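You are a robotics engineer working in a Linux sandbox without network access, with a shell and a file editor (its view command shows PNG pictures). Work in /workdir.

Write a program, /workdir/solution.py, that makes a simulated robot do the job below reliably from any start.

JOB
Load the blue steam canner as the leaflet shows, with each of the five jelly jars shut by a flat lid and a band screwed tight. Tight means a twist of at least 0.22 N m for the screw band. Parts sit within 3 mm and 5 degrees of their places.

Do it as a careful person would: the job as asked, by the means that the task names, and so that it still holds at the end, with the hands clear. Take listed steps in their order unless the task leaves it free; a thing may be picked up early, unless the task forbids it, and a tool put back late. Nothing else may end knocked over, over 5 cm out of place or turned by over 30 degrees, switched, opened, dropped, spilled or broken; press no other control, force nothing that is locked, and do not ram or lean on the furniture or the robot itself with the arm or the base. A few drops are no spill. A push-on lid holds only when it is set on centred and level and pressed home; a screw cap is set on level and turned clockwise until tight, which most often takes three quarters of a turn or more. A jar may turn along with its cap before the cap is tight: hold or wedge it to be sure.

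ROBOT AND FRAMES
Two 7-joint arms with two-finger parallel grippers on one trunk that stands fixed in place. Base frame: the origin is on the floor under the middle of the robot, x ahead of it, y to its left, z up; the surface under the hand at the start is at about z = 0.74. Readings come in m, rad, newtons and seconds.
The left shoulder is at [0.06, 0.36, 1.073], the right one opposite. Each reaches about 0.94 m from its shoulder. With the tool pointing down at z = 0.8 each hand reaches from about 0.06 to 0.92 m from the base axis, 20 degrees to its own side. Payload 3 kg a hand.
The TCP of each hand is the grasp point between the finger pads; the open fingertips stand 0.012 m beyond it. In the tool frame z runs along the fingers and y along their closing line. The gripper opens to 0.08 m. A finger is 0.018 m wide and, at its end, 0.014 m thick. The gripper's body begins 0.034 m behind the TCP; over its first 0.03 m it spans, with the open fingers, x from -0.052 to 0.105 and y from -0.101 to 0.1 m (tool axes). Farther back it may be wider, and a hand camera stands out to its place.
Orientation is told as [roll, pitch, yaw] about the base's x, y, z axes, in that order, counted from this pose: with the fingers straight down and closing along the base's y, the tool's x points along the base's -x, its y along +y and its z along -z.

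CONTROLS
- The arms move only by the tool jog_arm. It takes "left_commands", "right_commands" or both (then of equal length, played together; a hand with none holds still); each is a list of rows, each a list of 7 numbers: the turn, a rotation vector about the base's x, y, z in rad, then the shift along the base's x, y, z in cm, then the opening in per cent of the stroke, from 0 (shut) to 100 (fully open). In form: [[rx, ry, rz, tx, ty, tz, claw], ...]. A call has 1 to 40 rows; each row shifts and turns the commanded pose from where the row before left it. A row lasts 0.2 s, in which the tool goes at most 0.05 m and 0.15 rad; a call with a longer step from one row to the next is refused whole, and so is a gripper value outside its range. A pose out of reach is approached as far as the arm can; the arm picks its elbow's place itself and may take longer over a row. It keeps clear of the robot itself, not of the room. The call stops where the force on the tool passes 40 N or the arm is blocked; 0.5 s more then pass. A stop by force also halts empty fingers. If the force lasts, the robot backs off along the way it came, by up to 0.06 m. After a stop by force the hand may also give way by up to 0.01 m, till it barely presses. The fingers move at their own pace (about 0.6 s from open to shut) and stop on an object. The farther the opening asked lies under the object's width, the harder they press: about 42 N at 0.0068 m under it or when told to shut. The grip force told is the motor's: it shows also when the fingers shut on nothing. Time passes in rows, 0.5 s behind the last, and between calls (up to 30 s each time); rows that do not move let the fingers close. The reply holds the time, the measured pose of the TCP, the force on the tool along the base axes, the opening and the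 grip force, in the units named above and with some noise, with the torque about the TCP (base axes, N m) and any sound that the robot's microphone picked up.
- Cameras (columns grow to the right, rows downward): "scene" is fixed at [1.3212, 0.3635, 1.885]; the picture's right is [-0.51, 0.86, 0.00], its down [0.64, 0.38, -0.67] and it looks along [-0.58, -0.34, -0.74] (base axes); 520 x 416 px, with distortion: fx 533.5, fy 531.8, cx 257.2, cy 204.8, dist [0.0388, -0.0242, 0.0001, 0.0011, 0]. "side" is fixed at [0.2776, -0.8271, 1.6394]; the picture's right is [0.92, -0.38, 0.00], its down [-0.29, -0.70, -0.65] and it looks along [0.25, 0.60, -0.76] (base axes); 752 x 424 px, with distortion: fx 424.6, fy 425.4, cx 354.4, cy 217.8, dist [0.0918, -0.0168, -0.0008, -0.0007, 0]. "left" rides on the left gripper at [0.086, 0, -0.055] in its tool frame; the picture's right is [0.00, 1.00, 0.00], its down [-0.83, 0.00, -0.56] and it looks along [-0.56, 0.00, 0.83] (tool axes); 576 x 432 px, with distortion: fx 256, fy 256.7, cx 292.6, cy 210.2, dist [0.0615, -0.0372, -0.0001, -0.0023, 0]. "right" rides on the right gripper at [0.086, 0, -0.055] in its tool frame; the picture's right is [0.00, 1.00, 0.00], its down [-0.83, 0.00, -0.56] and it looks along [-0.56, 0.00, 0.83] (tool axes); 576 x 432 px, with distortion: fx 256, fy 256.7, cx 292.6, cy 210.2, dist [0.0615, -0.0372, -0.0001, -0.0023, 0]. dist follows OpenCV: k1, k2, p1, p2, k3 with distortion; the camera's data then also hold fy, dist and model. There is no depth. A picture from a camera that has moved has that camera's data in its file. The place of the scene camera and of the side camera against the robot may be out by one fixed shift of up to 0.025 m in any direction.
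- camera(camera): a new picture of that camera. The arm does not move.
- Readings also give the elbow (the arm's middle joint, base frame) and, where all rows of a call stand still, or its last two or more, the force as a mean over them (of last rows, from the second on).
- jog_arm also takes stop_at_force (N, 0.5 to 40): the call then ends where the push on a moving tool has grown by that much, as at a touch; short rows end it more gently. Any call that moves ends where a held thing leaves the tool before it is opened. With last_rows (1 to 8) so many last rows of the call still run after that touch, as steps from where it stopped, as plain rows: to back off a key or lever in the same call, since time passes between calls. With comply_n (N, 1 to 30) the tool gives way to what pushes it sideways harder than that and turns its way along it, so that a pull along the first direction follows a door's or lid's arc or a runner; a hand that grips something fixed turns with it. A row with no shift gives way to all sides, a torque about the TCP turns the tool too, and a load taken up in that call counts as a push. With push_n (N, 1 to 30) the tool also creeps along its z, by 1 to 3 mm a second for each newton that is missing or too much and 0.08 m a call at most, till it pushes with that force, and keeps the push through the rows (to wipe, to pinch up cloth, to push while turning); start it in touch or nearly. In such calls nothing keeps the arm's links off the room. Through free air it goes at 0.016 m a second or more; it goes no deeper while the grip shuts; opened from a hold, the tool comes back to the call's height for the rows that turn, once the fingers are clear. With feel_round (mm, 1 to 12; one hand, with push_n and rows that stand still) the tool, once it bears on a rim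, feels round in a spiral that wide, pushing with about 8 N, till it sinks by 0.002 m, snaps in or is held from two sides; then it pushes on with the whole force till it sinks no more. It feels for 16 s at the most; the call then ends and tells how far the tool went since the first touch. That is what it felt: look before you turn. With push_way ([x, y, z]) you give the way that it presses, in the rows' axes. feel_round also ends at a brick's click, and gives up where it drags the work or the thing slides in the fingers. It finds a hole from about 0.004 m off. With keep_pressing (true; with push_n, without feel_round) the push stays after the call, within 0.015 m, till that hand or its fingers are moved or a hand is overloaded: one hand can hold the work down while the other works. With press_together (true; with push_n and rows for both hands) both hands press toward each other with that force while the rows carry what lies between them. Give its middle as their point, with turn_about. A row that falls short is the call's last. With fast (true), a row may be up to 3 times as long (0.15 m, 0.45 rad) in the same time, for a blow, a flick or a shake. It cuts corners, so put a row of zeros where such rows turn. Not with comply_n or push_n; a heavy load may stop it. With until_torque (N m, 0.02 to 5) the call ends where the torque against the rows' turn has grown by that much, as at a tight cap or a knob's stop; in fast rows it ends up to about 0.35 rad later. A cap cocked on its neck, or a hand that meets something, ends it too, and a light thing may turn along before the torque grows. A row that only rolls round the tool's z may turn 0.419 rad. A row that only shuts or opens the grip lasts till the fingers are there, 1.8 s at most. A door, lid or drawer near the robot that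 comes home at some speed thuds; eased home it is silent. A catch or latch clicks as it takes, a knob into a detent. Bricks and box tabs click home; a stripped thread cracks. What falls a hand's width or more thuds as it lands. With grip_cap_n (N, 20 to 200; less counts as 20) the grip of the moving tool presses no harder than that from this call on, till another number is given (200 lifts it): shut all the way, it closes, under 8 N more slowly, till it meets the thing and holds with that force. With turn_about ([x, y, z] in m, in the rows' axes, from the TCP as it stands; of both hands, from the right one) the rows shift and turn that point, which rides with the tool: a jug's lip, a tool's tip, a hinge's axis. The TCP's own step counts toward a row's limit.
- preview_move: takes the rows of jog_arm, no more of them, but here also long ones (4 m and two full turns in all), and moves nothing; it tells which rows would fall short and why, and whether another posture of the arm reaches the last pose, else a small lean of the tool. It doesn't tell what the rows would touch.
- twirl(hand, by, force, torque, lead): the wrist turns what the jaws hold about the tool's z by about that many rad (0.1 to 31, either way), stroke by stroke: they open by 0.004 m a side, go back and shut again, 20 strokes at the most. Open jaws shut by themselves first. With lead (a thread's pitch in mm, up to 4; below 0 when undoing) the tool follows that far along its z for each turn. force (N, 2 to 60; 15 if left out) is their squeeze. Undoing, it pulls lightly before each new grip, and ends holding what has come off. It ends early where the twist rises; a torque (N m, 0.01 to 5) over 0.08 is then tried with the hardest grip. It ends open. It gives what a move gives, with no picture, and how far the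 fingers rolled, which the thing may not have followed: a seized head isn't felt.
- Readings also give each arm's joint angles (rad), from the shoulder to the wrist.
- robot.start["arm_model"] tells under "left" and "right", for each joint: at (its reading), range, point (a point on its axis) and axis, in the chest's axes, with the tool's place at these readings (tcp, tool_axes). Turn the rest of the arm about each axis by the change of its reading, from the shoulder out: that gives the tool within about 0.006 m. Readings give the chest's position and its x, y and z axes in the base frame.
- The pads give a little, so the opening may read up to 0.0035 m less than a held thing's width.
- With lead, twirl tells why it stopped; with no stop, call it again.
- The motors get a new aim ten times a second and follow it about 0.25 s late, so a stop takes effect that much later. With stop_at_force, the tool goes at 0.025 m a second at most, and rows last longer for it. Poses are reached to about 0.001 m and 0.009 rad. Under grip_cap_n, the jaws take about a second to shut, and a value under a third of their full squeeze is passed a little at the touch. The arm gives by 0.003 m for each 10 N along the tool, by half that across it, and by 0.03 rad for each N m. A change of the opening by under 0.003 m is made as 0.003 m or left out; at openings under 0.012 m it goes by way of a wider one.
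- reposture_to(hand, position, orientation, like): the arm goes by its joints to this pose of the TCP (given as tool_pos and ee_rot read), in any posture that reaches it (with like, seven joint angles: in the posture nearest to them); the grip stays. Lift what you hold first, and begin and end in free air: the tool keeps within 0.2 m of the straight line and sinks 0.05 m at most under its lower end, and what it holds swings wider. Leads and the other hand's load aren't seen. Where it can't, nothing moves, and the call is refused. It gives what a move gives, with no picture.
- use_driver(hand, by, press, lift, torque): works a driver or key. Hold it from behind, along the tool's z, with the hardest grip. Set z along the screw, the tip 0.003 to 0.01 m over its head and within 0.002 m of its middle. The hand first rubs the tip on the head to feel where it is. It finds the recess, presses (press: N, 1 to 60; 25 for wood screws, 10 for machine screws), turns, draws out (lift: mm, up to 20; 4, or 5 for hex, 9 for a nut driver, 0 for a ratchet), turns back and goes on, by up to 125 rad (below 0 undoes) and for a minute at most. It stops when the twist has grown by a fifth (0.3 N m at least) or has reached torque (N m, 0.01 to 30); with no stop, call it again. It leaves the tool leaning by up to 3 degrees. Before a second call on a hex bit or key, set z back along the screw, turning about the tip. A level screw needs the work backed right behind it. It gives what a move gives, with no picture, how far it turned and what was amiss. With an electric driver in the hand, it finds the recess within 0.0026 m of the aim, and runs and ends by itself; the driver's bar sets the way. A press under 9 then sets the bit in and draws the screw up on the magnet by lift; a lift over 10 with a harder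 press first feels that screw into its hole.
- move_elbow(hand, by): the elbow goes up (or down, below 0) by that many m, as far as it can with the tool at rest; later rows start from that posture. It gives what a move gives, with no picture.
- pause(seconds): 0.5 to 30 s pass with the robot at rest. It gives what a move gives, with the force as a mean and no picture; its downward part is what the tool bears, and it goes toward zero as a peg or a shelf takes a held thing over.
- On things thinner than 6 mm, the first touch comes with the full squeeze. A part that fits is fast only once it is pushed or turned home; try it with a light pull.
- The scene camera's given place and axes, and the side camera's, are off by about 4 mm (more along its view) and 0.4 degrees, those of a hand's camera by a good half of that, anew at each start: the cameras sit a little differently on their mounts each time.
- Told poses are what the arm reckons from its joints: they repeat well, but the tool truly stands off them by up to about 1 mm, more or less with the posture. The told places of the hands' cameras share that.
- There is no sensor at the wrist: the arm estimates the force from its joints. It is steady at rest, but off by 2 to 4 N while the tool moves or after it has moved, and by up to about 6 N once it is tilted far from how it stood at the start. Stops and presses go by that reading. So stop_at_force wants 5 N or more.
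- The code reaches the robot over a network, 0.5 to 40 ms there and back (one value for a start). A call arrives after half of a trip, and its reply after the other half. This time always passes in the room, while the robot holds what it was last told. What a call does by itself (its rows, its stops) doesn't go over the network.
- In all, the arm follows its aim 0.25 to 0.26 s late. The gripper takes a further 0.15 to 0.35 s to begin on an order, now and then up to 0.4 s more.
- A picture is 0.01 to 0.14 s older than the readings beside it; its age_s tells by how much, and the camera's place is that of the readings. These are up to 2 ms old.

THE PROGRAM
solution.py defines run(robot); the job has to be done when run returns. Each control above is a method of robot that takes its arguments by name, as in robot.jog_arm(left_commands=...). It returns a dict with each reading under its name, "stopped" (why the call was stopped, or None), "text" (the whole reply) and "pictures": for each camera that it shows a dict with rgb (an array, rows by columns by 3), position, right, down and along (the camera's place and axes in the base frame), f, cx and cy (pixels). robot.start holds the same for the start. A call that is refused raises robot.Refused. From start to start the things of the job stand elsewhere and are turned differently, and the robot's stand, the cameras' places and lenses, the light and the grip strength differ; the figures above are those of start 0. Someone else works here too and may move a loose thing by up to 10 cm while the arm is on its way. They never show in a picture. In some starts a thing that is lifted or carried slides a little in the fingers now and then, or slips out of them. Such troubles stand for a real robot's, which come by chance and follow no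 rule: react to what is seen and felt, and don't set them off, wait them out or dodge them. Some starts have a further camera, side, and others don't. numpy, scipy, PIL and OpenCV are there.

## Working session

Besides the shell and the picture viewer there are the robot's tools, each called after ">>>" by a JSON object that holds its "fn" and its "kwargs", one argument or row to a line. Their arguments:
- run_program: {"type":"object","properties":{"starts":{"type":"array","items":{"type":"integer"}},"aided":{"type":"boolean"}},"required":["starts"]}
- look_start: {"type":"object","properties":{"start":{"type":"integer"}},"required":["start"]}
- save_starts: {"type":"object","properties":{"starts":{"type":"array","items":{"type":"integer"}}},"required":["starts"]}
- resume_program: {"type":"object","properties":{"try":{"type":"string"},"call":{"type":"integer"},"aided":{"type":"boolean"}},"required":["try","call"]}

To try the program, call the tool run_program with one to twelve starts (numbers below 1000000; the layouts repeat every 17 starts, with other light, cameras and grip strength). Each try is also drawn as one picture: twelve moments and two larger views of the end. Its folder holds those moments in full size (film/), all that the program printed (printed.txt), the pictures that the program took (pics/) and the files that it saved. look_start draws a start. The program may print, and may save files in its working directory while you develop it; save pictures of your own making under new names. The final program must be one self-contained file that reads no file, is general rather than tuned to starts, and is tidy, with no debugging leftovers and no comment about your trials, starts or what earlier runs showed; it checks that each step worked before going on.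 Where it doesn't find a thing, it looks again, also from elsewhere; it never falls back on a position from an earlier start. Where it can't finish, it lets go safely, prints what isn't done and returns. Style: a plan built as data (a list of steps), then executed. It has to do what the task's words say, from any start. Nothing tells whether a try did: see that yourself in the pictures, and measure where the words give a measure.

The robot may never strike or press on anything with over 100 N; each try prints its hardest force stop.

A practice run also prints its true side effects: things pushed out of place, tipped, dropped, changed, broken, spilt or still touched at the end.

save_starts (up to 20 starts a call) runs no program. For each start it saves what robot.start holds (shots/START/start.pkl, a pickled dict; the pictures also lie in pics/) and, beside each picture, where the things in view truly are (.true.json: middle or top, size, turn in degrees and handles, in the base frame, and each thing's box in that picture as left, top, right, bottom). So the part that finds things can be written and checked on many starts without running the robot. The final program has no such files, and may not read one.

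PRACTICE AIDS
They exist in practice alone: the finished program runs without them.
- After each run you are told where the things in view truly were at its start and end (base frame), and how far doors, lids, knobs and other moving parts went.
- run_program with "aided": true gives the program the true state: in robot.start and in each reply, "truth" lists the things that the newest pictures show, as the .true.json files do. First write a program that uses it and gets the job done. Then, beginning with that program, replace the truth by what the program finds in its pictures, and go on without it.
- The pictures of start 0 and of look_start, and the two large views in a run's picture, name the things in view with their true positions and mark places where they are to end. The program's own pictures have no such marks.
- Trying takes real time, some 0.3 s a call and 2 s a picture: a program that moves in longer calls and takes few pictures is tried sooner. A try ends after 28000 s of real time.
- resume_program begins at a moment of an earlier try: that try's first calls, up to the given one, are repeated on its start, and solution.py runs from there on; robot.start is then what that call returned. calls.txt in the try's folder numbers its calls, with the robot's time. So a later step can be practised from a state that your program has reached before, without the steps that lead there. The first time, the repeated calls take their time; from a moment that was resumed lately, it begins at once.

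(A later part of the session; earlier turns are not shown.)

>>> {"fn": "run_program", "kwargs": {
  "starts": [306,308,309,310,312,314,315,316,319,320,321,322]
}}

```text
start 306: the program ran to its end; ended at 1506 s after 917 calls; force stops 0; side effects: none; picture: runs/052_start306/film.png
truly, at the start (base frame, m): canner pan middle [0.608, -0.138, 0.759], turned -89.0 degrees; jar rack middle [0.646, -0.521, 0.771], turned -168.0 degrees; small jelly jar middle [0.412, 0.363, 0.769], turned -88.0 degrees; flat sealing lid middle [0.407, -0.259, 0.76], turned -93.0 degrees; small jelly jar middle [0.399, 0.278, 0.769], turned -5.0 degrees; flat sealing lid middle [0.404, -0.322, 0.76], turned -93.0 degrees; small jelly jar middle [0.462, 0.051, 0.769], turned -67.0 degrees; flat sealing lid middle [0.401, -0.385, 0.76], turned -93.0 degrees; small jelly jar middle [0.422, -0.073, 0.769], turned -3.0 degrees; flat sealing lid middle [0.399, -0.448, 0.76], turned -93.0 degrees; small jelly jar middle [0.538, 0.025, 0.769], turned -93.0 degrees; flat sealing lid middle [0.396, -0.511, 0.76], turned -93.0 degrees; glass canner dome middle [0.65, 0.179, 0.787], turned 5.0 degrees; dial thermometer middle [0.662, -0.328, 0.763], turned 0.0 degrees; screw band middle [0.496, -0.287, 0.746], turned -86.0 degrees; screw band middle [0.502, -0.366, 0.746], turned -88.0 degrees
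truly, at the end (base frame, m): canner pan middle [0.608, -0.137, 0.759], turned -89.0 degrees; jar rack middle [0.609, -0.137, 0.775], turned -131.0 degrees; small jelly jar middle [0.622, -0.196, 0.784], turned -178.0 degrees; flat sealing lid middle [0.669, -0.143, 0.813], turned 158.0 degrees; small jelly jar middle [0.557, -0.168, 0.784], turned -81.0 degrees; flat sealing lid middle [0.563, -0.097, 0.813], turned -125.0 degrees; small jelly jar middle [0.563, -0.097, 0.784], turned -103.0 degrees; flat sealing lid middle [0.622, -0.196, 0.813], turned -126.0 degrees; small jelly jar middle [0.668, -0.143, 0.784], turned -106.0 degrees; flat sealing lid middle [0.557, -0.167, 0.813], turned -135.0 degrees; small jelly jar middle [0.633, -0.081, 0.784], turned -138.0 degrees; flat sealing lid middle [0.633, -0.081, 0.813], turned -130.0 degrees; glass canner dome middle [0.61, -0.138, 0.815], turned -29.0 degrees; dial thermometer middle [0.61, -0.139, 0.849], turned 72.0 degrees; screw band middle [0.668, -0.143, 0.81], turned -84.0 degrees; screw band middle [0.563, -0.097, 0.81], turned -86.0 degrees
band 3 tight: the right arm was stopped in row 4 (right hand): the held thing left the tool; the commanded pose is now the measured one
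The canner is loaded.

start 308: the program ran to its end; ended at 1704 s after 1007 calls; force stops 0; side effects: none; picture: runs/052_start308/film.png
truly, at the start (base frame, m): canner pan middle [0.76, -0.04, 0.759], turned -90.0 degrees; jar rack middle [0.817, -0.427, 0.771], turned 87.0 degrees; small jelly jar middle [0.701, 0.328, 0.769], turned 169.0 degrees; flat sealing lid middle [0.573, -0.194, 0.76], turned -90.0 degrees; small jelly jar middle [0.623, 0.308, 0.769], turned -4.0 degrees; flat sealing lid middle [0.573, -0.257, 0.76], turned -90.0 degrees; small jelly jar middle [0.577, 0.139, 0.769], turned -146.0 degrees; flat sealing lid middle [0.573, -0.32, 0.76], turned -90.0 degrees; small jelly jar middle [0.549, 0.005, 0.769], turned 114.0 degrees; flat sealing lid middle [0.573, -0.383, 0.76], turned -90.0 degrees; small jelly jar middle [0.758, 0.189, 0.769], turned -94.0 degrees; flat sealing lid middle [0.573, -0.446, 0.76], turned -90.0 degrees; glass canner dome middle [0.926, 0.303, 0.787], turned 85.0 degrees; dial thermometer middle [0.648, -0.18, 0.752], turned 59.0 degrees; screw band middle [0.593, -0.105, 0.746], turned -92.0 degrees; screw band middle [0.645, -0.26, 0.746], turned -90.0 degrees
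truly, at the end (base frame, m): canner pan middle [0.76, -0.04, 0.759], turned -90.0 degrees; jar rack middle [0.76, -0.039, 0.775], turned -161.0 degrees; small jelly jar middle [0.741, 0.018, 0.784], turned 116.0 degrees; flat sealing lid middle [0.743, -0.096, 0.813], turned -132.0 degrees; small jelly jar middle [0.809, -0.003, 0.784], turned -123.0 degrees; flat sealing lid middle [0.81, -0.074, 0.813], turned -45.0 degrees; small jelly jar middle [0.701, -0.04, 0.784], turned -96.0 degrees; flat sealing lid middle [0.701, -0.04, 0.813], turned 166.0 degrees; small jelly jar middle [0.743, -0.097, 0.784], turned -116.0 degrees; flat sealing lid middle [0.809, -0.003, 0.813], turned -40.0 degrees; small jelly jar middle [0.81, -0.075, 0.784], turned -27.0 degrees; flat sealing lid middle [0.741, 0.018, 0.813], turned -180.0 degrees; glass canner dome middle [0.759, -0.039, 0.815], turned 19.0 degrees; dial thermometer middle [0.759, -0.038, 0.849], turned -71.0 degrees; screw band middle [0.741, 0.018, 0.81], turned -119.0 degrees; screw band middle [0.701, -0.04, 0.81], turned -50.0 degrees
thermometer into the dome: the thermometer lay too closely hemmed in and is moved
The canner is loaded.

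start 309: the program ran to its end; ended at 1655 s after 1022 calls; force stops 0; side effects: none; picture: runs/052_start309/film.png
truly, at the start (base frame, m): canner pan middle [0.708, -0.039, 0.759], turned -90.0 degrees; jar rack middle [0.751, -0.399, 0.771], turned -90.0 degrees; small jelly jar middle [0.479, 0.318, 0.769], turned -164.0 degrees; flat sealing lid middle [0.504, -0.137, 0.76], turned -87.0 degrees; small jelly jar middle [0.563, 0.278, 0.769], turned -95.0 degrees; flat sealing lid middle [0.508, -0.2, 0.76], turned -87.0 degrees; small jelly jar middle [0.493, 0.193, 0.769], turned -100.0 degrees; flat sealing lid middle [0.512, -0.263, 0.76], turned -87.0 degrees; small jelly jar middle [0.498, 0.08, 0.769], turned 77.0 degrees; flat sealing lid middle [0.515, -0.326, 0.76], turned -87.0 degrees; small jelly jar middle [0.72, 0.141, 0.769], turned 20.0 degrees; flat sealing lid middle [0.519, -0.389, 0.76], turned -87.0 degrees; glass canner dome middle [0.759, 0.347, 0.787], turned -118.0 degrees; dial thermometer middle [0.835, -0.239, 0.752], turned 141.0 degrees; screw band middle [0.595, -0.18, 0.746], turned -90.0 degrees; screw band middle [0.595, -0.26, 0.746], turned -90.0 degrees
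truly, at the end (base frame, m): canner pan middle [0.708, -0.039, 0.759], turned -90.0 degrees; jar rack middle [0.71, -0.04, 0.775], turned -61.0 degrees; small jelly jar middle [0.771, -0.048, 0.784], turned -152.0 degrees; flat sealing lid middle [0.737, 0.014, 0.813], turned -154.0 degrees; small jelly jar middle [0.721, -0.099, 0.784], turned 173.0 degrees; flat sealing lid middle [0.666, 0.002, 0.813], turned -116.0 degrees; small jelly jar middle [0.736, 0.014, 0.784], turned 174.0 degrees; flat sealing lid middle [0.722, -0.099, 0.813], turned -136.0 degrees; small jelly jar middle [0.657, -0.069, 0.784], turned 49.0 degrees; flat sealing lid middle [0.657, -0.069, 0.813], turned 120.0 degrees; small jelly jar middle [0.666, 0.002, 0.784], turned -36.0 degrees; flat sealing lid middle [0.77, -0.048, 0.813], turned 159.0 degrees; glass canner dome middle [0.71, -0.039, 0.815], turned -149.0 degrees; dial thermometer middle [0.71, -0.039, 0.849], turned -90.0 degrees; screw band middle [0.736, 0.014, 0.81], turned -113.0 degrees; screw band middle [0.721, -0.099, 0.81], turned -110.0 degrees
jar 3 into the rack: the jar doesn't go into its place
The canner is loaded.

start 310: the program ran to its end; ended at 1425 s after 685 calls; force stops 0; side effects: none; picture: runs/052_start310/film.png
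truly, at the start (base frame, m): canner pan middle [0.66, 0.01, 0.759], turned -90.0 degrees; jar rack middle [0.691, -0.326, 0.771], turned -88.0 degrees; small jelly jar middle [0.483, 0.482, 0.769], turned -124.0 degrees; flat sealing lid middle [0.446, -0.147, 0.76], turned -90.0 degrees; small jelly jar middle [0.536, 0.378, 0.769], turned -13.0 degrees; flat sealing lid middle [0.446, -0.21, 0.76], turned -90.0 degrees; small jelly jar middle [0.474, 0.263, 0.769], turned 25.0 degrees; flat sealing lid middle [0.445, -0.273, 0.76], turned -90.0 degrees; small jelly jar middle [0.483, 0.101, 0.769], turned -67.0 degrees; flat sealing lid middle [0.445, -0.336, 0.76], turned -90.0 degrees; small jelly jar middle [0.613, 0.192, 0.769], turned 129.0 degrees; flat sealing lid middle [0.444, -0.399, 0.76], turned -90.0 degrees; glass canner dome middle [0.735, 0.387, 0.787], turned -65.0 degrees; dial thermometer middle [0.454, 0.021, 0.752], turned 163.0 degrees; screw band middle [0.48, -0.066, 0.746], turned -96.0 degrees; screw band middle [0.526, -0.212, 0.746], turned -93.0 degrees
truly, at the end (base frame, m): canner pan middle [0.66, 0.01, 0.759], turned -90.0 degrees; jar rack middle [0.661, 0.008, 0.775], turned -58.0 degrees; small jelly jar middle [0.676, -0.05, 0.784], turned -178.0 degrees; flat sealing lid middle [0.699, 0.08, 0.816], turned -107.0 degrees; small jelly jar middle [0.72, 0.004, 0.784], turned 24.0 degrees; flat sealing lid middle [0.677, -0.05, 0.813], turned -72.0 degrees; small jelly jar middle [0.611, -0.025, 0.784], turned 62.0 degrees; flat sealing lid middle [0.684, 0.064, 0.816], turned -114.0 degrees; small jelly jar middle [0.683, 0.063, 0.784], turned -91.0 degrees; flat sealing lid middle [0.615, 0.046, 0.813], turned -43.0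 degrees; small jelly jar middle [0.614, 0.046, 0.784], turned 148.0 degrees; flat sealing lid middle [0.719, 0.003, 0.813], turned -102.0 degrees; glass canner dome middle [0.735, 0.387, 0.787], turned -65.0 degrees; dial thermometer middle [0.454, 0.021, 0.752], turned 163.0 degrees; screw band middle [0.48, -0.066, 0.746], turned -96.0 degrees; screw band middle [0.526, -0.212, 0.746], turned -93.0 degrees
lid 2 on its jar: the lid isn't where it was
lid 5 on its jar: the right hand has no room or reach there
lid 5 on its jar: the right hand has no room or reach there
lid 5 on its jar: the right hand has no room or reach there
lid 5 on its jar: the right hand has no room or reach there
lid 5 on its jar: the right hand has no room or reach there
lid 5 on its jar: the lid isn't where it was
lid 5 on its jar: the right hand has no room or reach there
lid 5 on its jar: the right hand has no room or reach there
lid 5 on its jar: the lid isn't where it was
lid 5 on its jar: the lid isn't where it was
lid 5 on its jar: the right hand has no room or reach there
lid 5 on its jar: the lid isn't where it was
Not done: lid 5 on its jar, band 1 on its jar, band 1 screwed down, band 1 tight, band 2 on its jar, band 2 screwed down, band 2 tight, band 3 on its jar, band 3 screwed down, band 3 tight, band 4 on its jar, band 4 screwed down, band 4 tight, band 5 on its jar, band 5 screwed down, band 5 tight, rack in the pan's middle, dome on the pan, thermometer into the dome.

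start 312: the program ran to its end; ended at 1924 s after 1085 calls; force stops 0; side effects: none; picture: runs/052_start312/film.png
truly, at the start (base frame, m): canner pan middle [0.81, -0.09, 0.759], turned -90.0 degrees; jar rack middle [0.859, -0.407, 0.771], turned -90.0 degrees; small jelly jar middle [0.656, 0.282, 0.769], turned 85.0 degrees; flat sealing lid middle [0.609, -0.244, 0.76], turned -89.0 degrees; small jelly jar middle [0.561, 0.099, 0.769], turned -2.0 degrees; flat sealing lid middle [0.61, -0.307, 0.76], turned -89.0 degrees; small jelly jar middle [0.655, 0.118, 0.769], turned 115.0 degrees; flat sealing lid middle [0.61, -0.37, 0.76], turned -89.0 degrees; small jelly jar middle [0.617, -0.043, 0.769], turned -10.0 degrees; flat sealing lid middle [0.611, -0.433, 0.76], turned -89.0 degrees; small jelly jar middle [0.843, 0.1, 0.769], turned 150.0 degrees; flat sealing lid middle [0.612, -0.496, 0.76], turned -89.0 degrees; glass canner dome middle [0.876, 0.301, 0.787], turned 23.0 degrees; dial thermometer middle [0.92, -0.306, 0.768], turned 61.0 degrees; screw band middle [0.636, -0.14, 0.746], turned -109.0 degrees; screw band middle [0.7, -0.281, 0.746], turned -110.0 degrees
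truly, at the end (base frame, m): canner pan middle [0.811, -0.09, 0.759], turned -90.0 degrees; jar rack middle [0.811, -0.09, 0.775], turned 4.0 degrees; small jelly jar middle [0.815, -0.15, 0.784], turned 170.0 degrees; flat sealing lid middle [0.772, -0.043, 0.813], turned -109.0 degrees; small jelly jar middle [0.756, -0.111, 0.784], turned 134.0 degrees; flat sealing lid middle [0.845, -0.039, 0.813], turned 15.0 degrees; small jelly jar middle [0.87, -0.105, 0.784], turned -91.0 degrees; flat sealing lid middle [0.816, -0.15, 0.813], turned -60.0 degrees; small jelly jar middle [0.772, -0.043, 0.784], turned -53.0 degrees; flat sealing lid middle [0.87, -0.104, 0.813], turned 20.0 degrees; small jelly jar middle [0.844, -0.039, 0.784], turned 21.0 degrees; flat sealing lid middle [0.756, -0.111, 0.813], turned -110.0 degrees; glass canner dome middle [0.812, -0.089, 0.815], turned 41.0 degrees; dial thermometer middle [0.812, -0.09, 0.849], turned -108.0 degrees; screw band middle [0.772, -0.043, 0.81], turned 71.0 degrees; screw band middle [0.844, -0.039, 0.81], turned 9.0 degrees
band 4 tight: the right arm was stopped in row 3 (right hand): the held thing left the tool; the commanded pose is now the measured one
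The canner is loaded.

start 314: the program ran to its end; ended at 1733 s after 1017 calls; force stops 0; side effects: none; picture: runs/052_start314/film.png
truly, at the start (base frame, m): canner pan middle [0.71, -0.09, 0.759], turned -90.0 degrees; jar rack middle [0.758, -0.427, 0.771], turned -90.0 degrees; small jelly jar middle [0.551, 0.333, 0.769], turned 127.0 degrees; flat sealing lid middle [0.515, -0.247, 0.76], turned -92.0 degrees; small jelly jar middle [0.528, 0.246, 0.769], turned -71.0 degrees; flat sealing lid middle [0.514, -0.31, 0.76], turned -92.0 degrees; small jelly jar middle [0.554, 0.158, 0.769], turned 36.0 degrees; flat sealing lid middle [0.512, -0.372, 0.76], turned -92.0 degrees; small jelly jar middle [0.501, -0.027, 0.769], turned -81.0 degrees; flat sealing lid middle [0.51, -0.435, 0.76], turned -92.0 degrees; small jelly jar middle [0.721, 0.073, 0.769], turned 145.0 degrees; flat sealing lid middle [0.509, -0.498, 0.76], turned -92.0 degrees; glass canner dome middle [0.806, 0.285, 0.787], turned 150.0 degrees; dial thermometer middle [0.848, -0.283, 0.763], turned 148.0 degrees; screw band middle [0.595, -0.23, 0.746], turned -90.0 degrees; screw band middle [0.592, -0.306, 0.746], turned -87.0 degrees
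truly, at the end (base frame, m): canner pan middle [0.71, -0.091, 0.759], turned -90.0 degrees; jar rack middle [0.711, -0.09, 0.775], turned -33.0 degrees; small jelly jar middle [0.75, -0.137, 0.784], turned 97.0 degrees; flat sealing lid middle [0.767, -0.069, 0.813], turned -143.0 degrees; small jelly jar middle [0.708, -0.029, 0.784], turned -99.0 degrees; flat sealing lid middle [0.678, -0.14, 0.813], turned -145.0 degrees; small jelly jar middle [0.679, -0.141, 0.784], turned 82.0 degrees; flat sealing lid middle [0.653, -0.074, 0.813], turned 75.0 degrees; small jelly jar middle [0.653, -0.074, 0.784], turned -98.0 degrees; flat sealing lid middle [0.75, -0.137, 0.813], turned 146.0 degrees; small jelly jar middle [0.767, -0.068, 0.784], turned 43.0 degrees; flat sealing lid middle [0.708, -0.029, 0.813], turned -139.0 degrees; glass canner dome middle [0.71, -0.091, 0.815], turned 162.0 degrees; dial thermometer middle [0.711, -0.091, 0.849], turned 52.0 degrees; screw band middle [0.653, -0.074, 0.81], turned -139.0 degrees; screw band middle [0.75, -0.137, 0.81], turned -99.0 degrees
jar 5 into the rack: the jar isn't where it was
The canner is loaded.

start 315: the program ran to its end; ended at 1567 s after 931 calls; force stops 0; side effects: none; picture: runs/052_start315/film.png
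truly, at the start (base frame, m): canner pan middle [0.748, 0.064, 0.759], turned -93.0 degrees; jar rack middle [0.753, -0.354, 0.771], turned -173.0 degrees; small jelly jar middle [0.653, 0.488, 0.769], turned -62.0 degrees; flat sealing lid middle [0.504, -0.055, 0.76], turned -87.0 degrees; small jelly jar middle [0.669, 0.378, 0.769], turned -86.0 degrees; flat sealing lid middle [0.506, -0.118, 0.76], turned -87.0 degrees; small jelly jar middle [0.536, 0.387, 0.769], turned 24.0 degrees; flat sealing lid middle [0.509, -0.181, 0.76], turned -87.0 degrees; small jelly jar middle [0.511, 0.194, 0.769], turned -52.0 degrees; flat sealing lid middle [0.512, -0.244, 0.76], turned -87.0 degrees; small jelly jar middle [0.615, 0.238, 0.769], turned -88.0 degrees; flat sealing lid middle [0.515, -0.307, 0.76], turned -87.0 degrees; glass canner dome middle [0.852, 0.404, 0.787], turned 19.0 degrees; dial thermometer middle [0.793, -0.218, 0.763], turned 178.0 degrees; screw band middle [0.588, -0.058, 0.746], turned -89.0 degrees; screw band middle [0.594, -0.166, 0.746], turned -107.0 degrees
truly, at the end (base frame, m): canner pan middle [0.749, 0.064, 0.759], turned -93.0 degrees; jar rack middle [0.749, 0.065, 0.775], turned 176.0 degrees; small jelly jar middle [0.753, 0.126, 0.784], turned -145.0 degrees; flat sealing lid middle [0.711, 0.018, 0.813], turned -126.0 degrees; small jelly jar middle [0.693, 0.088, 0.784], turned -143.0 degrees; flat sealing lid middle [0.753, 0.125, 0.813], turned 54.0 degrees; small jelly jar middle [0.781, 0.013, 0.784], turned -77.0 degrees; flat sealing lid middle [0.807, 0.08, 0.813], turned -31.0 degrees; small jelly jar middle [0.808, 0.08, 0.784], turned 172.0 degrees; flat sealing lid middle [0.781, 0.014, 0.813], turned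 -136.0 degrees; small jelly jar middle [0.71, 0.018, 0.784], turned 124.0 degrees; flat sealing lid middle [0.693, 0.088, 0.813], turned 83.0 degrees; glass canner dome middle [0.749, 0.063, 0.815], turned -11.0 degrees; dial thermometer middle [0.748, 0.063, 0.849], turned 170.0 degrees; screw band middle [0.781, 0.013, 0.81], turned -24.0 degrees; screw band middle [0.71, 0.018, 0.81], turned -29.0 degrees
The canner is loaded.

start 316: the program ran to its end; ended at 1574 s after 977 calls; force stops 0; side effects: none; picture: runs/052_start316/film.png
truly, at the start (base frame, m): canner pan middle [0.613, -0.033, 0.759], turned -88.0 degrees; jar rack middle [0.72, -0.455, 0.771], turned -76.0 degrees; small jelly jar middle [0.461, 0.397, 0.769], turned -19.0 degrees; flat sealing lid middle [0.408, -0.162, 0.76], turned -93.0 degrees; small jelly jar middle [0.457, 0.314, 0.769], turned 116.0 degrees; flat sealing lid middle [0.405, -0.225, 0.76], turned -93.0 degrees; small jelly jar middle [0.468, 0.217, 0.769], turned -97.0 degrees; flat sealing lid middle [0.401, -0.288, 0.76], turned -93.0 degrees; small jelly jar middle [0.44, 0.023, 0.769], turned 175.0 degrees; flat sealing lid middle [0.398, -0.351, 0.76], turned -93.0 degrees; small jelly jar middle [0.631, 0.136, 0.769], turned -73.0 degrees; flat sealing lid middle [0.394, -0.413, 0.76], turned -93.0 degrees; glass canner dome middle [0.648, 0.322, 0.787], turned -106.0 degrees; dial thermometer middle [0.727, -0.341, 0.763], turned 88.0 degrees; screw band middle [0.497, -0.192, 0.746], turned -91.0 degrees; screw band middle [0.495, -0.26, 0.746], turned -90.0 degrees
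truly, at the end (base frame, m): canner pan middle [0.613, -0.033, 0.759], turned -88.0 degrees; jar rack middle [0.614, -0.032, 0.775], turned -35.0 degrees; small jelly jar middle [0.65, -0.08, 0.784], turned -92.0 degrees; flat sealing lid middle [0.612, 0.027, 0.813], turned -101.0 degrees; small jelly jar middle [0.557, -0.014, 0.784], turned -71.0 degrees; flat sealing lid middle [0.557, -0.014, 0.813], turned 115.0 degrees; small jelly jar middle [0.672, -0.012, 0.784], turned 159.0 degrees; flat sealing lid middle [0.58, -0.083, 0.813], turned 173.0 degrees; small jelly jar middle [0.579, -0.082, 0.784], turned 71.0 degrees; flat sealing lid middle [0.65, -0.08, 0.813], turned -108.0 degrees; small jelly jar middle [0.613, 0.027, 0.784], turned -99.0 degrees; flat sealing lid middle [0.672, -0.012, 0.813], turned 140.0 degrees; glass canner dome middle [0.614, -0.033, 0.815], turned -137.0 degrees; dial thermometer middle [0.615, -0.033, 0.849], turned -113.0 degrees; screw band middle [0.672, -0.012, 0.81], turned -113.0 degrees; screw band middle [0.65, -0.08, 0.81], turned -109.0 degrees
The canner is loaded.

start 319: the program ran to its end; ended at 1694 s after 964 calls; force stops 0; side effects: none; picture: runs/052_start319/film.png
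truly, at the start (base frame, m): canner pan middle [0.591, -0.089, 0.759], turned -90.0 degrees; jar rack middle [0.699, -0.524, 0.771], turned 89.0 degrees; small jelly jar middle [0.422, 0.346, 0.769], turned 20.0 degrees; flat sealing lid middle [0.397, -0.224, 0.76], turned -86.0 degrees; small jelly jar middle [0.43, 0.237, 0.769], turned -150.0 degrees; flat sealing lid middle [0.402, -0.286, 0.76], turned -86.0 degrees; small jelly jar middle [0.402, 0.152, 0.769], turned -85.0 degrees; flat sealing lid middle [0.407, -0.349, 0.76], turned -86.0 degrees; small jelly jar middle [0.407, -0.073, 0.769], turned -86.0 degrees; flat sealing lid middle [0.411, -0.412, 0.76], turned -86.0 degrees; small jelly jar middle [0.631, 0.117, 0.769], turned -1.0 degrees; flat sealing lid middle [0.416, -0.475, 0.76], turned -86.0 degrees; glass canner dome middle [0.634, 0.315, 0.787], turned 161.0 degrees; dial thermometer middle [0.767, -0.163, 0.752], turned 3.0 degrees; screw band middle [0.495, -0.23, 0.746], turned -90.0 degrees; screw band middle [0.577, -0.346, 0.746], turned -120.0 degrees
truly, at the end (base frame, m): canner pan middle [0.591, -0.089, 0.759], turned -90.0 degrees; jar rack middle [0.592, -0.087, 0.775], turned 130.0 degrees; small jelly jar middle [0.578, -0.145, 0.784], turned -60.0 degrees; flat sealing lid middle [0.637, -0.05, 0.813], turned 150.0 degrees; small jelly jar middle [0.532, -0.092, 0.784], turned -153.0 degrees; flat sealing lid middle [0.533, -0.092, 0.813], turned -114.0 degrees; small jelly jar middle [0.637, -0.049, 0.784], turned -177.0 degrees; flat sealing lid middle [0.569, -0.03, 0.813], turned -114.0 degrees; small jelly jar middle [0.644, -0.119, 0.784], turned -71.0 degrees; flat sealing lid middle [0.578, -0.146, 0.813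], turned -113.0 degrees; small jelly jar middle [0.569, -0.031, 0.784], turned -54.0 degrees; flat sealing lid middle [0.644, -0.119, 0.813], turned -34.0 degrees; glass canner dome middle [0.591, -0.087, 0.815], turned 125.0 degrees; dial thermometer middle [0.591, -0.086, 0.849], turned 62.0 degrees; screw band middle [0.578, -0.145, 0.81], turned -65.0 degrees; screw band middle [0.644, -0.119, 0.81], turned -107.0 degrees
jar 1 into the rack: the jar isn't where it was
thermometer into the dome: the thermometer lay too closely hemmed in and is moved
The canner is loaded.

start 320: the program ran to its end; ended at 1595 s after 979 calls; force stops 0; side effects: none; picture: runs/052_start320/film.png
truly, at the start (base frame, m): canner pan middle [0.752, -0.041, 0.759], turned -94.0 degrees; jar rack middle [0.768, -0.485, 0.771], turned 62.0 degrees; small jelly jar middle [0.522, 0.449, 0.769], turned -102.0 degrees; flat sealing lid middle [0.508, -0.198, 0.76], turned -92.0 degrees; small jelly jar middle [0.645, 0.244, 0.769], turned -165.0 degrees; flat sealing lid middle [0.506, -0.261, 0.76], turned -92.0 degrees; small jelly jar middle [0.521, 0.215, 0.769], turned 76.0 degrees; flat sealing lid middle [0.503, -0.324, 0.76], turned -92.0 degrees; small jelly jar middle [0.54, 0.017, 0.769], turned 178.0 degrees; flat sealing lid middle [0.501, -0.387, 0.76], turned -92.0 degrees; small jelly jar middle [0.595, 0.13, 0.769], turned -104.0 degrees; flat sealing lid middle [0.499, -0.45, 0.76], turned -92.0 degrees; glass canner dome middle [0.907, 0.315, 0.787], turned -28.0 degrees; dial thermometer middle [0.891, -0.309, 0.763], turned 133.0 degrees; screw band middle [0.526, -0.113, 0.746], turned -65.0 degrees; screw band middle [0.592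, -0.221, 0.746], turned 100.0 degrees
truly, at the end (base frame, m): canner pan middle [0.752, -0.041, 0.759], turned -94.0 degrees; jar rack middle [0.753, -0.041, 0.775], turned -169.0 degrees; small jelly jar middle [0.797, -0.082, 0.784], turned -5.0 degrees; flat sealing lid middle [0.742, 0.018, 0.813], turned 148.0 degrees; small jelly jar middle [0.805, -0.01, 0.784], turned 129.0 degrees; flat sealing lid middle [0.797, -0.082, 0.813], turned -64.0 degrees; small jelly jar middle [0.692, -0.033, 0.784], turned 155.0 degrees; flat sealing lid middle [0.692, -0.033, 0.813], turned -117.0 degrees; small jelly jar middle [0.742, 0.018, 0.784], turned 137.0 degrees; flat sealing lid middle [0.806, -0.01, 0.813], turned -113.0 degrees; small jelly jar middle [0.728, -0.095, 0.784], turned 4.0 degrees; flat sealing lid middle [0.728, -0.095, 0.813], turned -143.0 degrees; glass canner dome middle [0.752, -0.042, 0.815], turned -99.0 degrees; dial thermometer middle [0.752, -0.043, 0.849], turned 80.0 degrees; screw band middle [0.728, -0.095, 0.81], turned -2.0 degrees; screw band middle [0.692, -0.033, 0.81], turned 134.0 degrees
The canner is loaded.

start 321: the program ran to its end; ended at 1903 s after 928 calls; force stops 0; side effects: jc jar broken; picture: runs/052_start321/film.png
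truly, at the start (base frame, m): canner pan middle [0.694, 0.02, 0.759], turned -90.0 degrees; jar rack middle [0.767, -0.353, 0.771], turned -94.0 degrees; small jelly jar middle [0.634, 0.388, 0.769], turned -103.0 degrees; flat sealing lid middle [0.521, -0.145, 0.76], turned -91.0 degrees; small jelly jar middle [0.533, 0.44, 0.769], turned -13.0 degrees; flat sealing lid middle [0.52, -0.208, 0.76], turned -91.0 degrees; small jelly jar middle [0.613, 0.298, 0.769], turned -24.0 degrees; flat sealing lid middle [0.518, -0.271, 0.76], turned -91.0 degrees; small jelly jar middle [0.51, 0.168, 0.769], turned -70.0 degrees; flat sealing lid middle [0.517, -0.334, 0.76], turned -91.0 degrees; small jelly jar middle [0.597, 0.207, 0.769], turned -158.0 degrees; flat sealing lid middle [0.515, -0.397, 0.76], turned -91.0 degrees; glass canner dome middle [0.872, 0.387, 0.787], turned -70.0 degrees; dial thermometer middle [0.56, -0.044, 0.763], turned 154.0 degrees; screw band middle [0.595, -0.13, 0.746], turned -90.0 degrees; screw band middle [0.595, -0.21, 0.746], turned -90.0 degrees
truly, at the end (base frame, m): canner pan middle [0.694, 0.02, 0.759], turned -90.0 degrees; jar rack middle [0.696, 0.02, 0.775], turned -143.0 degrees; small jelly jar middle [0.639, 0.001, 0.784], turned 131.0 degrees; flat sealing lid middle [0.639, 0.001, 0.813], turned -159.0 degrees; small jelly jar middle [0.697, -0.039, 0.784], turned -85.0 degrees; flat sealing lid middle [0.524, -0.207, 0.76], turned -99.0 degrees; small jelly jar middle [0.73, 0.069, 0.784], turned 162.0 degrees; flat sealing lid middle [0.525, -0.269, 0.76], turned -100.0 degrees; small jelly jar middle [14.537, -7.205, -60.026], turned -75.0 degrees; flat sealing lid middle [0.659, 0.069, 0.813], turned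 -152.0 degrees; small jelly jar middle [0.66, 0.069, 0.784], turned 143.0 degrees; flat sealing lid middle [0.73, 0.069, 0.813], turned -128.0 degrees; glass canner dome middle [0.872, 0.387, 0.787], turned -70.0 degrees; dial thermometer middle [0.56, -0.044, 0.763], turned 154.0 degrees; screw band middle [0.595, -0.13, 0.746], turned -90.0 degrees; screw band middle [0.595, -0.21, 0.746], turned -90.0 degrees
jar 5 into the rack: the left arm was stopped in row 4 (left hand): the held thing left the tool; the commanded pose is now the measured one
jar 5 into the rack: the left hand has no room or reach there
jar 5 into the rack: the left hand has no room or reach there
jar 5 into the rack: the left hand has no room or reach there
jar 5 into the rack: the jar isn't where it was
lid 4 on its jar: the place for the lid isn't where it was
lid 4 on its jar: the place for the lid isn't where it was
lid 4 on its jar: the place for the lid isn't where it was
lid 4 on its jar: the place for the lid isn't where it was
lid 4 on its jar: the place for the lid isn't where it was
lid 4 on its jar: the place for the lid isn't where it was
lid 4 on its jar: the place for the lid isn't where it was
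lid 4 on its jar: the place for the lid isn't where it was
lid 4 on its jar: the place for the lid isn't where it was
lid 4 on its jar: the place for the lid isn't where it was
lid 4 on its jar: the place for the lid isn't where it was
lid 4 on its jar: the place for the lid isn't where it was
Not done: lid 4 on its jar, lid 5 on its jar, band 1 on its jar, band 1 screwed down, band 1 tight, band 2 on its jar, band 2 screwed down, band 2 tight, band 3 on its jar, band 3 screwed down, band 3 tight, band 4 on its jar, band 4 screwed down, band 4 tight, band 5 on its jar, band 5 screwed down, band 5 tight, rack in the pan's middle, dome on the pan, thermometer into the dome.

start 322: the program ran to its end; ended at 2071 s after 1147 calls; force stops 0; side effects: none; picture: runs/052_start322/film.png
truly, at the start (base frame, m): canner pan middle [0.583, -0.022, 0.759], turned -88.0 degrees; jar rack middle [0.653, -0.452, 0.771], turned 178.0 degrees; small jelly jar middle [0.539, 0.27, 0.769], turned 28.0 degrees; flat sealing lid middle [0.401, -0.131, 0.76], turned -89.0 degrees; small jelly jar middle [0.411, 0.297, 0.769], turned -147.0 degrees; flat sealing lid middle [0.402, -0.194, 0.76], turned -89.0 degrees; small jelly jar middle [0.407, 0.165, 0.769], turned -88.0 degrees; flat sealing lid middle [0.404, -0.257, 0.76], turned -89.0 degrees; small jelly jar middle [0.395, -0.022, 0.769], turned 62.0 degrees; flat sealing lid middle [0.405, -0.32, 0.76], turned -89.0 degrees; small jelly jar middle [0.639, 0.156, 0.769], turned -93.0 degrees; flat sealing lid middle [0.406, -0.383, 0.76], turned -89.0 degrees; glass canner dome middle [0.717, 0.355, 0.787], turned -15.0 degrees; dial thermometer middle [0.739, -0.298, 0.763], turned -176.0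 degrees; screw band middle [0.495, -0.18, 0.746], turned -90.0 degrees; screw band middle [0.512, -0.248, 0.746], turned -90.0 degrees
truly, at the end (base frame, m): canner pan middle [0.584, -0.021, 0.759], turned -88.0 degrees; jar rack middle [0.585, -0.02, 0.775], turned -139.0 degrees; small jelly jar middle [0.545, 0.027, 0.784], turned 172.0 degrees; flat sealing lid middle [0.645, -0.032, 0.813], turned -81.0 degrees; small jelly jar middle [0.591, -0.079, 0.784], turned 63.0 degrees; flat sealing lid middle [0.545, 0.026, 0.813], turned 103.0 degrees; small jelly jar middle [0.53, -0.043, 0.784], turned 92.0 degrees; flat sealing lid middle [0.591, -0.078, 0.813], turned 166.0 degrees; small jelly jar middle [0.616, 0.032, 0.784], turned -6.0 degrees; flat sealing lid middle [0.53, -0.043, 0.813], turned -12.0 degrees; small jelly jar middle [0.644, -0.032, 0.784], turned -54.0 degrees; flat sealing lid middle [0.616, 0.032, 0.813], turned -127.0 degrees; glass canner dome middle [0.585, -0.021, 0.815], turned -45.0 degrees; dial thermometer middle [0.585, -0.021, 0.849], turned 92.0 degrees; screw band middle [0.644, -0.032, 0.81], turned -45.0 degrees; screw band middle [0.616, 0.032, 0.81], turned -154.0 degrees
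band 2 tight: the right arm was stopped in row 6 (right hand): the held thing left the tool; the commanded pose is now the measured one
band 2 tight: the shut jar leaned in the rack and is taken out
band 2 tight: the shut jar isn't where it was
band 3 on its jar: the band isn't where it was
The canner is loaded.
```

```bash
cd /workdir; ls runs/052_start321 runs/052_start321/film | tr '\n' ' '; ls runs/052_start321/pics | wc -l; ls runs/052_start321/pics | sed -n '60,70p' | tr '\n' ' '; head -c 600 runs/052_start321/pics/$(ls runs/052_start321/pics | grep json | sed -n 30p); echo; sed -n '1,3p' runs/052_start321/calls.txt
```

```text
runs/052_start321: calls.txt film film.png pics printed.txt solution.py  runs/052_start321/film: 00_0s.png 01_64s.png 02_110s.png 03_188s.png 04_292s.png 05_455s.png 06_630s.png 07_865s.png 08_1069s.png 09_1324s.png 10_1553s.png 11_1903s.png 566
108_left.png 117_left.json 117_left.png 119_left.json 119_left.png 121_left.json 121_left.png 130_left.json 130_left.png 139_left.json 139_left.png {"position": [0.7007, 0.049, 0.948], "right": [1.0, 0.0025, -0.003], "down": [0.0038, -0.779, 0.627], "along": [-0.0007, -0.627, -0.779], "f": 256.0, "cx": 292.6, "cy": 210.2, "fy": 256.7, "dist": [0.0615, -0.0372, -0.0001, -0.0023, 0], "model": "radial", "age_s": 0.049}
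1 3.4 s jog_arm
2 5.7 s jog_arm
3 5.7 s camera
```

View /workdir/runs/052_start321/film.png

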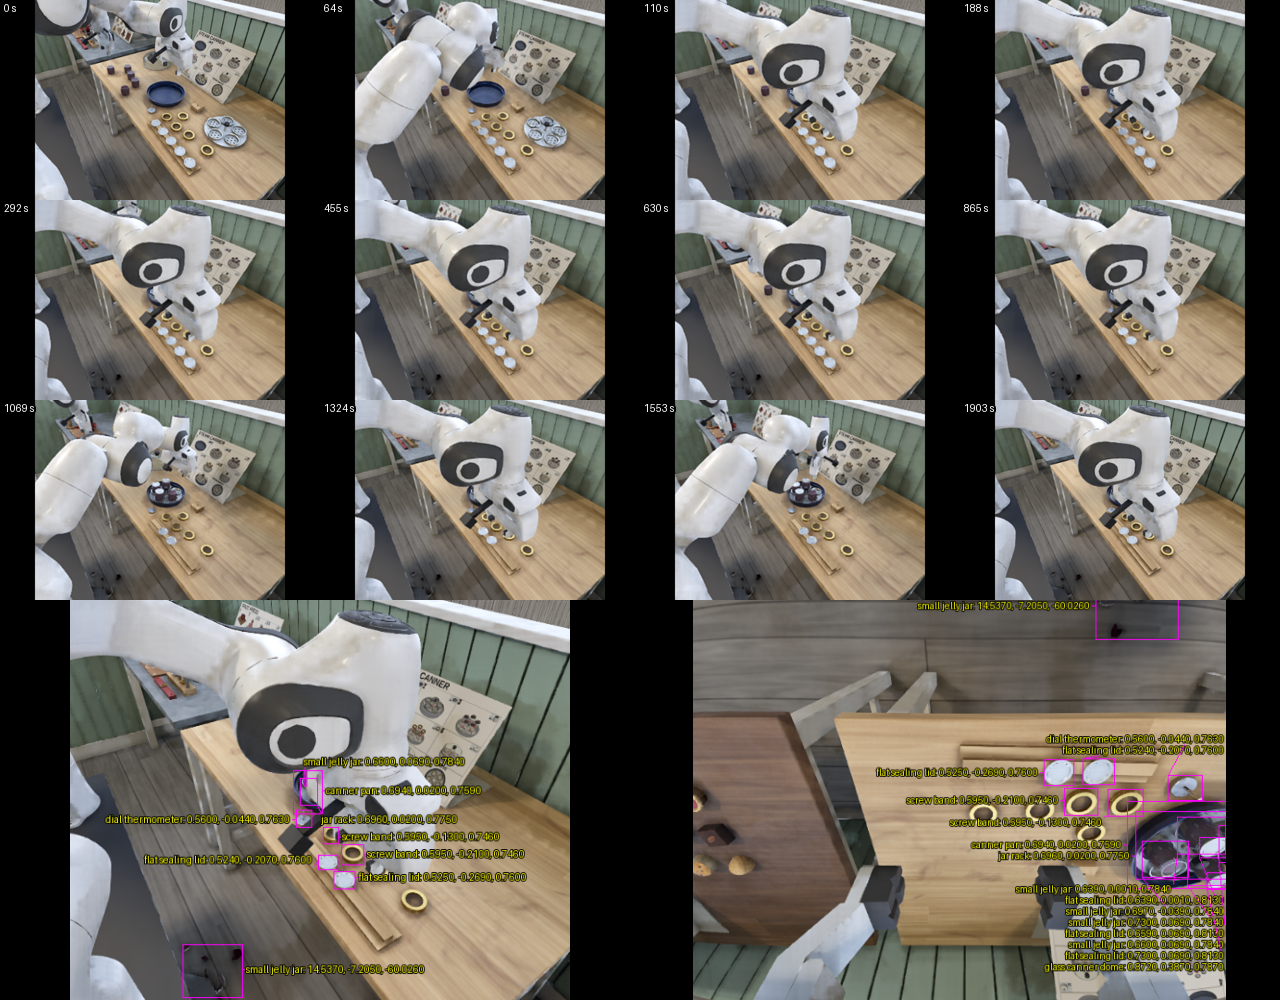

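```bash
cd /workdir; ls; ls dev; wc -l dev/*.py solution.py; md5sum solution.py
```

```text
dev
pics
runs
shots
solution.py
start0
v
armdata.py
base.py
build.sh
cache_009_start1_left.pkl
cache_009_start1_right.pkl
cache_009_start2_left.pkl
cache_009_start2_right.pkl
cache_009_start3_left.pkl
cache_009_start3_right.pkl
cache_009_start4_left.pkl
cache_009_start4_right.pkl
cache_009_start6_left.pkl
cache_009_start6_right.pkl
cache_009_start9_left.pkl
cache_009_start9_right.pkl
cache_011_start17_left.pkl
cache_011_start17_right.pkl
cache_011_start18_right.pkl
cache_011_start19_left.pkl
cache_011_start19_right.pkl
cache_011_start20_left.pkl
cache_011_start20_right.pkl
cache_011_start21_left.pkl
cache_011_start21_right.pkl
cache_011_start22_left.pkl
cache_011_start22_right.pkl
cache_011_start23_left.pkl
cache_011_start23_right.pkl
cache_011_start26_left.pkl
cache_011_start26_right.pkl
cache_011_start28_left.pkl
cache_011_start28_right.pkl
cache_011_start30_left.pkl
cache_011_start30_right.pkl
cache_011_start31_left.pkl
cache_011_start31_right.pkl
cache_011_start32_left.pkl
cache_011_start32_right.pkl
cal011.pkl
col.pkl
consts.py
consts_v7.py
debug.py
dv.py
ed.py
exp10.py
final_v1.py
find.py
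find_v2.py
find_v7.py
fits.py
head.py
job.py
job_v1.py
job_v2.py
job_v3.py
job_v4.py
job_v5.py
job_v6.py
job_v7.py
job_v8.py
job_v9.py
kin.py
lg
lib.py
motion.py
motion_old.py
motion_v4.py
motion_v6.py
motion_v8.py
o0
o1
off.py
plan.py
pr.sh
sm
t1.py
t10.py
t11.py
t12.py
t13.py
t14.py
t15.py
t16.py
t17.py
t18.py
t19.py
t2.py
t20.py
t21.py
t22.py
t23.py
t24.py
t25.py
t26.py
t27.py
t28.py
t29.py
t3.py
t30.py
t31.py
t32.py
t33.py
t34.py
t35.py
t36.py
t37.py
t38.py
t39.py
t4.py
t40.py
t5.py
t6.py
t7.py
t8.py
t9.py
view.py
x1.py
x2.py
x2band.py
x2jar.py
x3.py
x4.py
x5.py
x6.py
x7.py
x8.py
x9.py
xdrop.py
xdrop2.py
     1 dev/armdata.py
    68 dev/base.py
    80 dev/consts.py
    73 dev/consts_v7.py
   118 dev/debug.py
    74 dev/dv.py
     4 dev/ed.py
    79 dev/exp10.py
  1475 dev/final_v1.py
   240 dev/find.py
   210 dev/find_v2.py
   220 dev/find_v7.py
    13 dev/fits.py
    49 dev/head.py
   783 dev/job.py
   520 dev/job_v1.py
   581 dev/job_v2.py
   669 dev/job_v3.py
   676 dev/job_v4.py
   690 dev/job_v5.py
   719 dev/job_v6.py
   723 dev/job_v7.py
   748 dev/job_v8.py
   770 dev/job_v9.py
    18 dev/kin.py
    53 dev/lib.py
   180 dev/motion.py
   131 dev/motion_old.py
   150 dev/motion_v4.py
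   173 dev/motion_v6.py
   174 dev/motion_v8.py
     6 dev/off.py
    52 dev/plan.py
    40 dev/t1.py
    12 dev/t10.py
    11 dev/t11.py
    36 dev/t12.py
    14 dev/t13.py
     9 dev/t14.py
     7 dev/t15.py
    12 dev/t16.py
     6 dev/t17.py
    10 dev/t18.py
     2 dev/t19.py
    23 dev/t2.py
    16 dev/t20.py
     7 dev/t21.py
    13 dev/t22.py
    10 dev/t23.py
     5 dev/t24.py
     9 dev/t25.py
    12 dev/t26.py
    12 dev/t27.py
    25 dev/t28.py
    12 dev/t29.py
    10 dev/t3.py
    11 dev/t30.py
    19 dev/t31.py
    13 dev/t32.py
    13 dev/t33.py
     7 dev/t34.py
     5 dev/t35.py
    15 dev/t36.py
    15 dev/t37.py
    12 dev/t38.py
     7 dev/t39.py
    30 dev/t4.py
    13 dev/t40.py
    13 dev/t5.py
    12 dev/t6.py
    15 dev/t7.py
    15 dev/t8.py
    14 dev/t9.py
    89 dev/view.py
    33 dev/x1.py
    10 dev/x2.py
     9 dev/x2band.py
    10 dev/x2jar.py
    28 dev/x3.py
    22 dev/x4.py
    12 dev/x5.py
     7 dev/x6.py
    20 dev/x7.py
     6 dev/x8.py
    14 dev/x9.py
    22 dev/xdrop.py
    22 dev/xdrop2.py
  1475 solution.py
 12841 total
ebd37d6df91d19e6e99d997ae189ec74  solution.py
```

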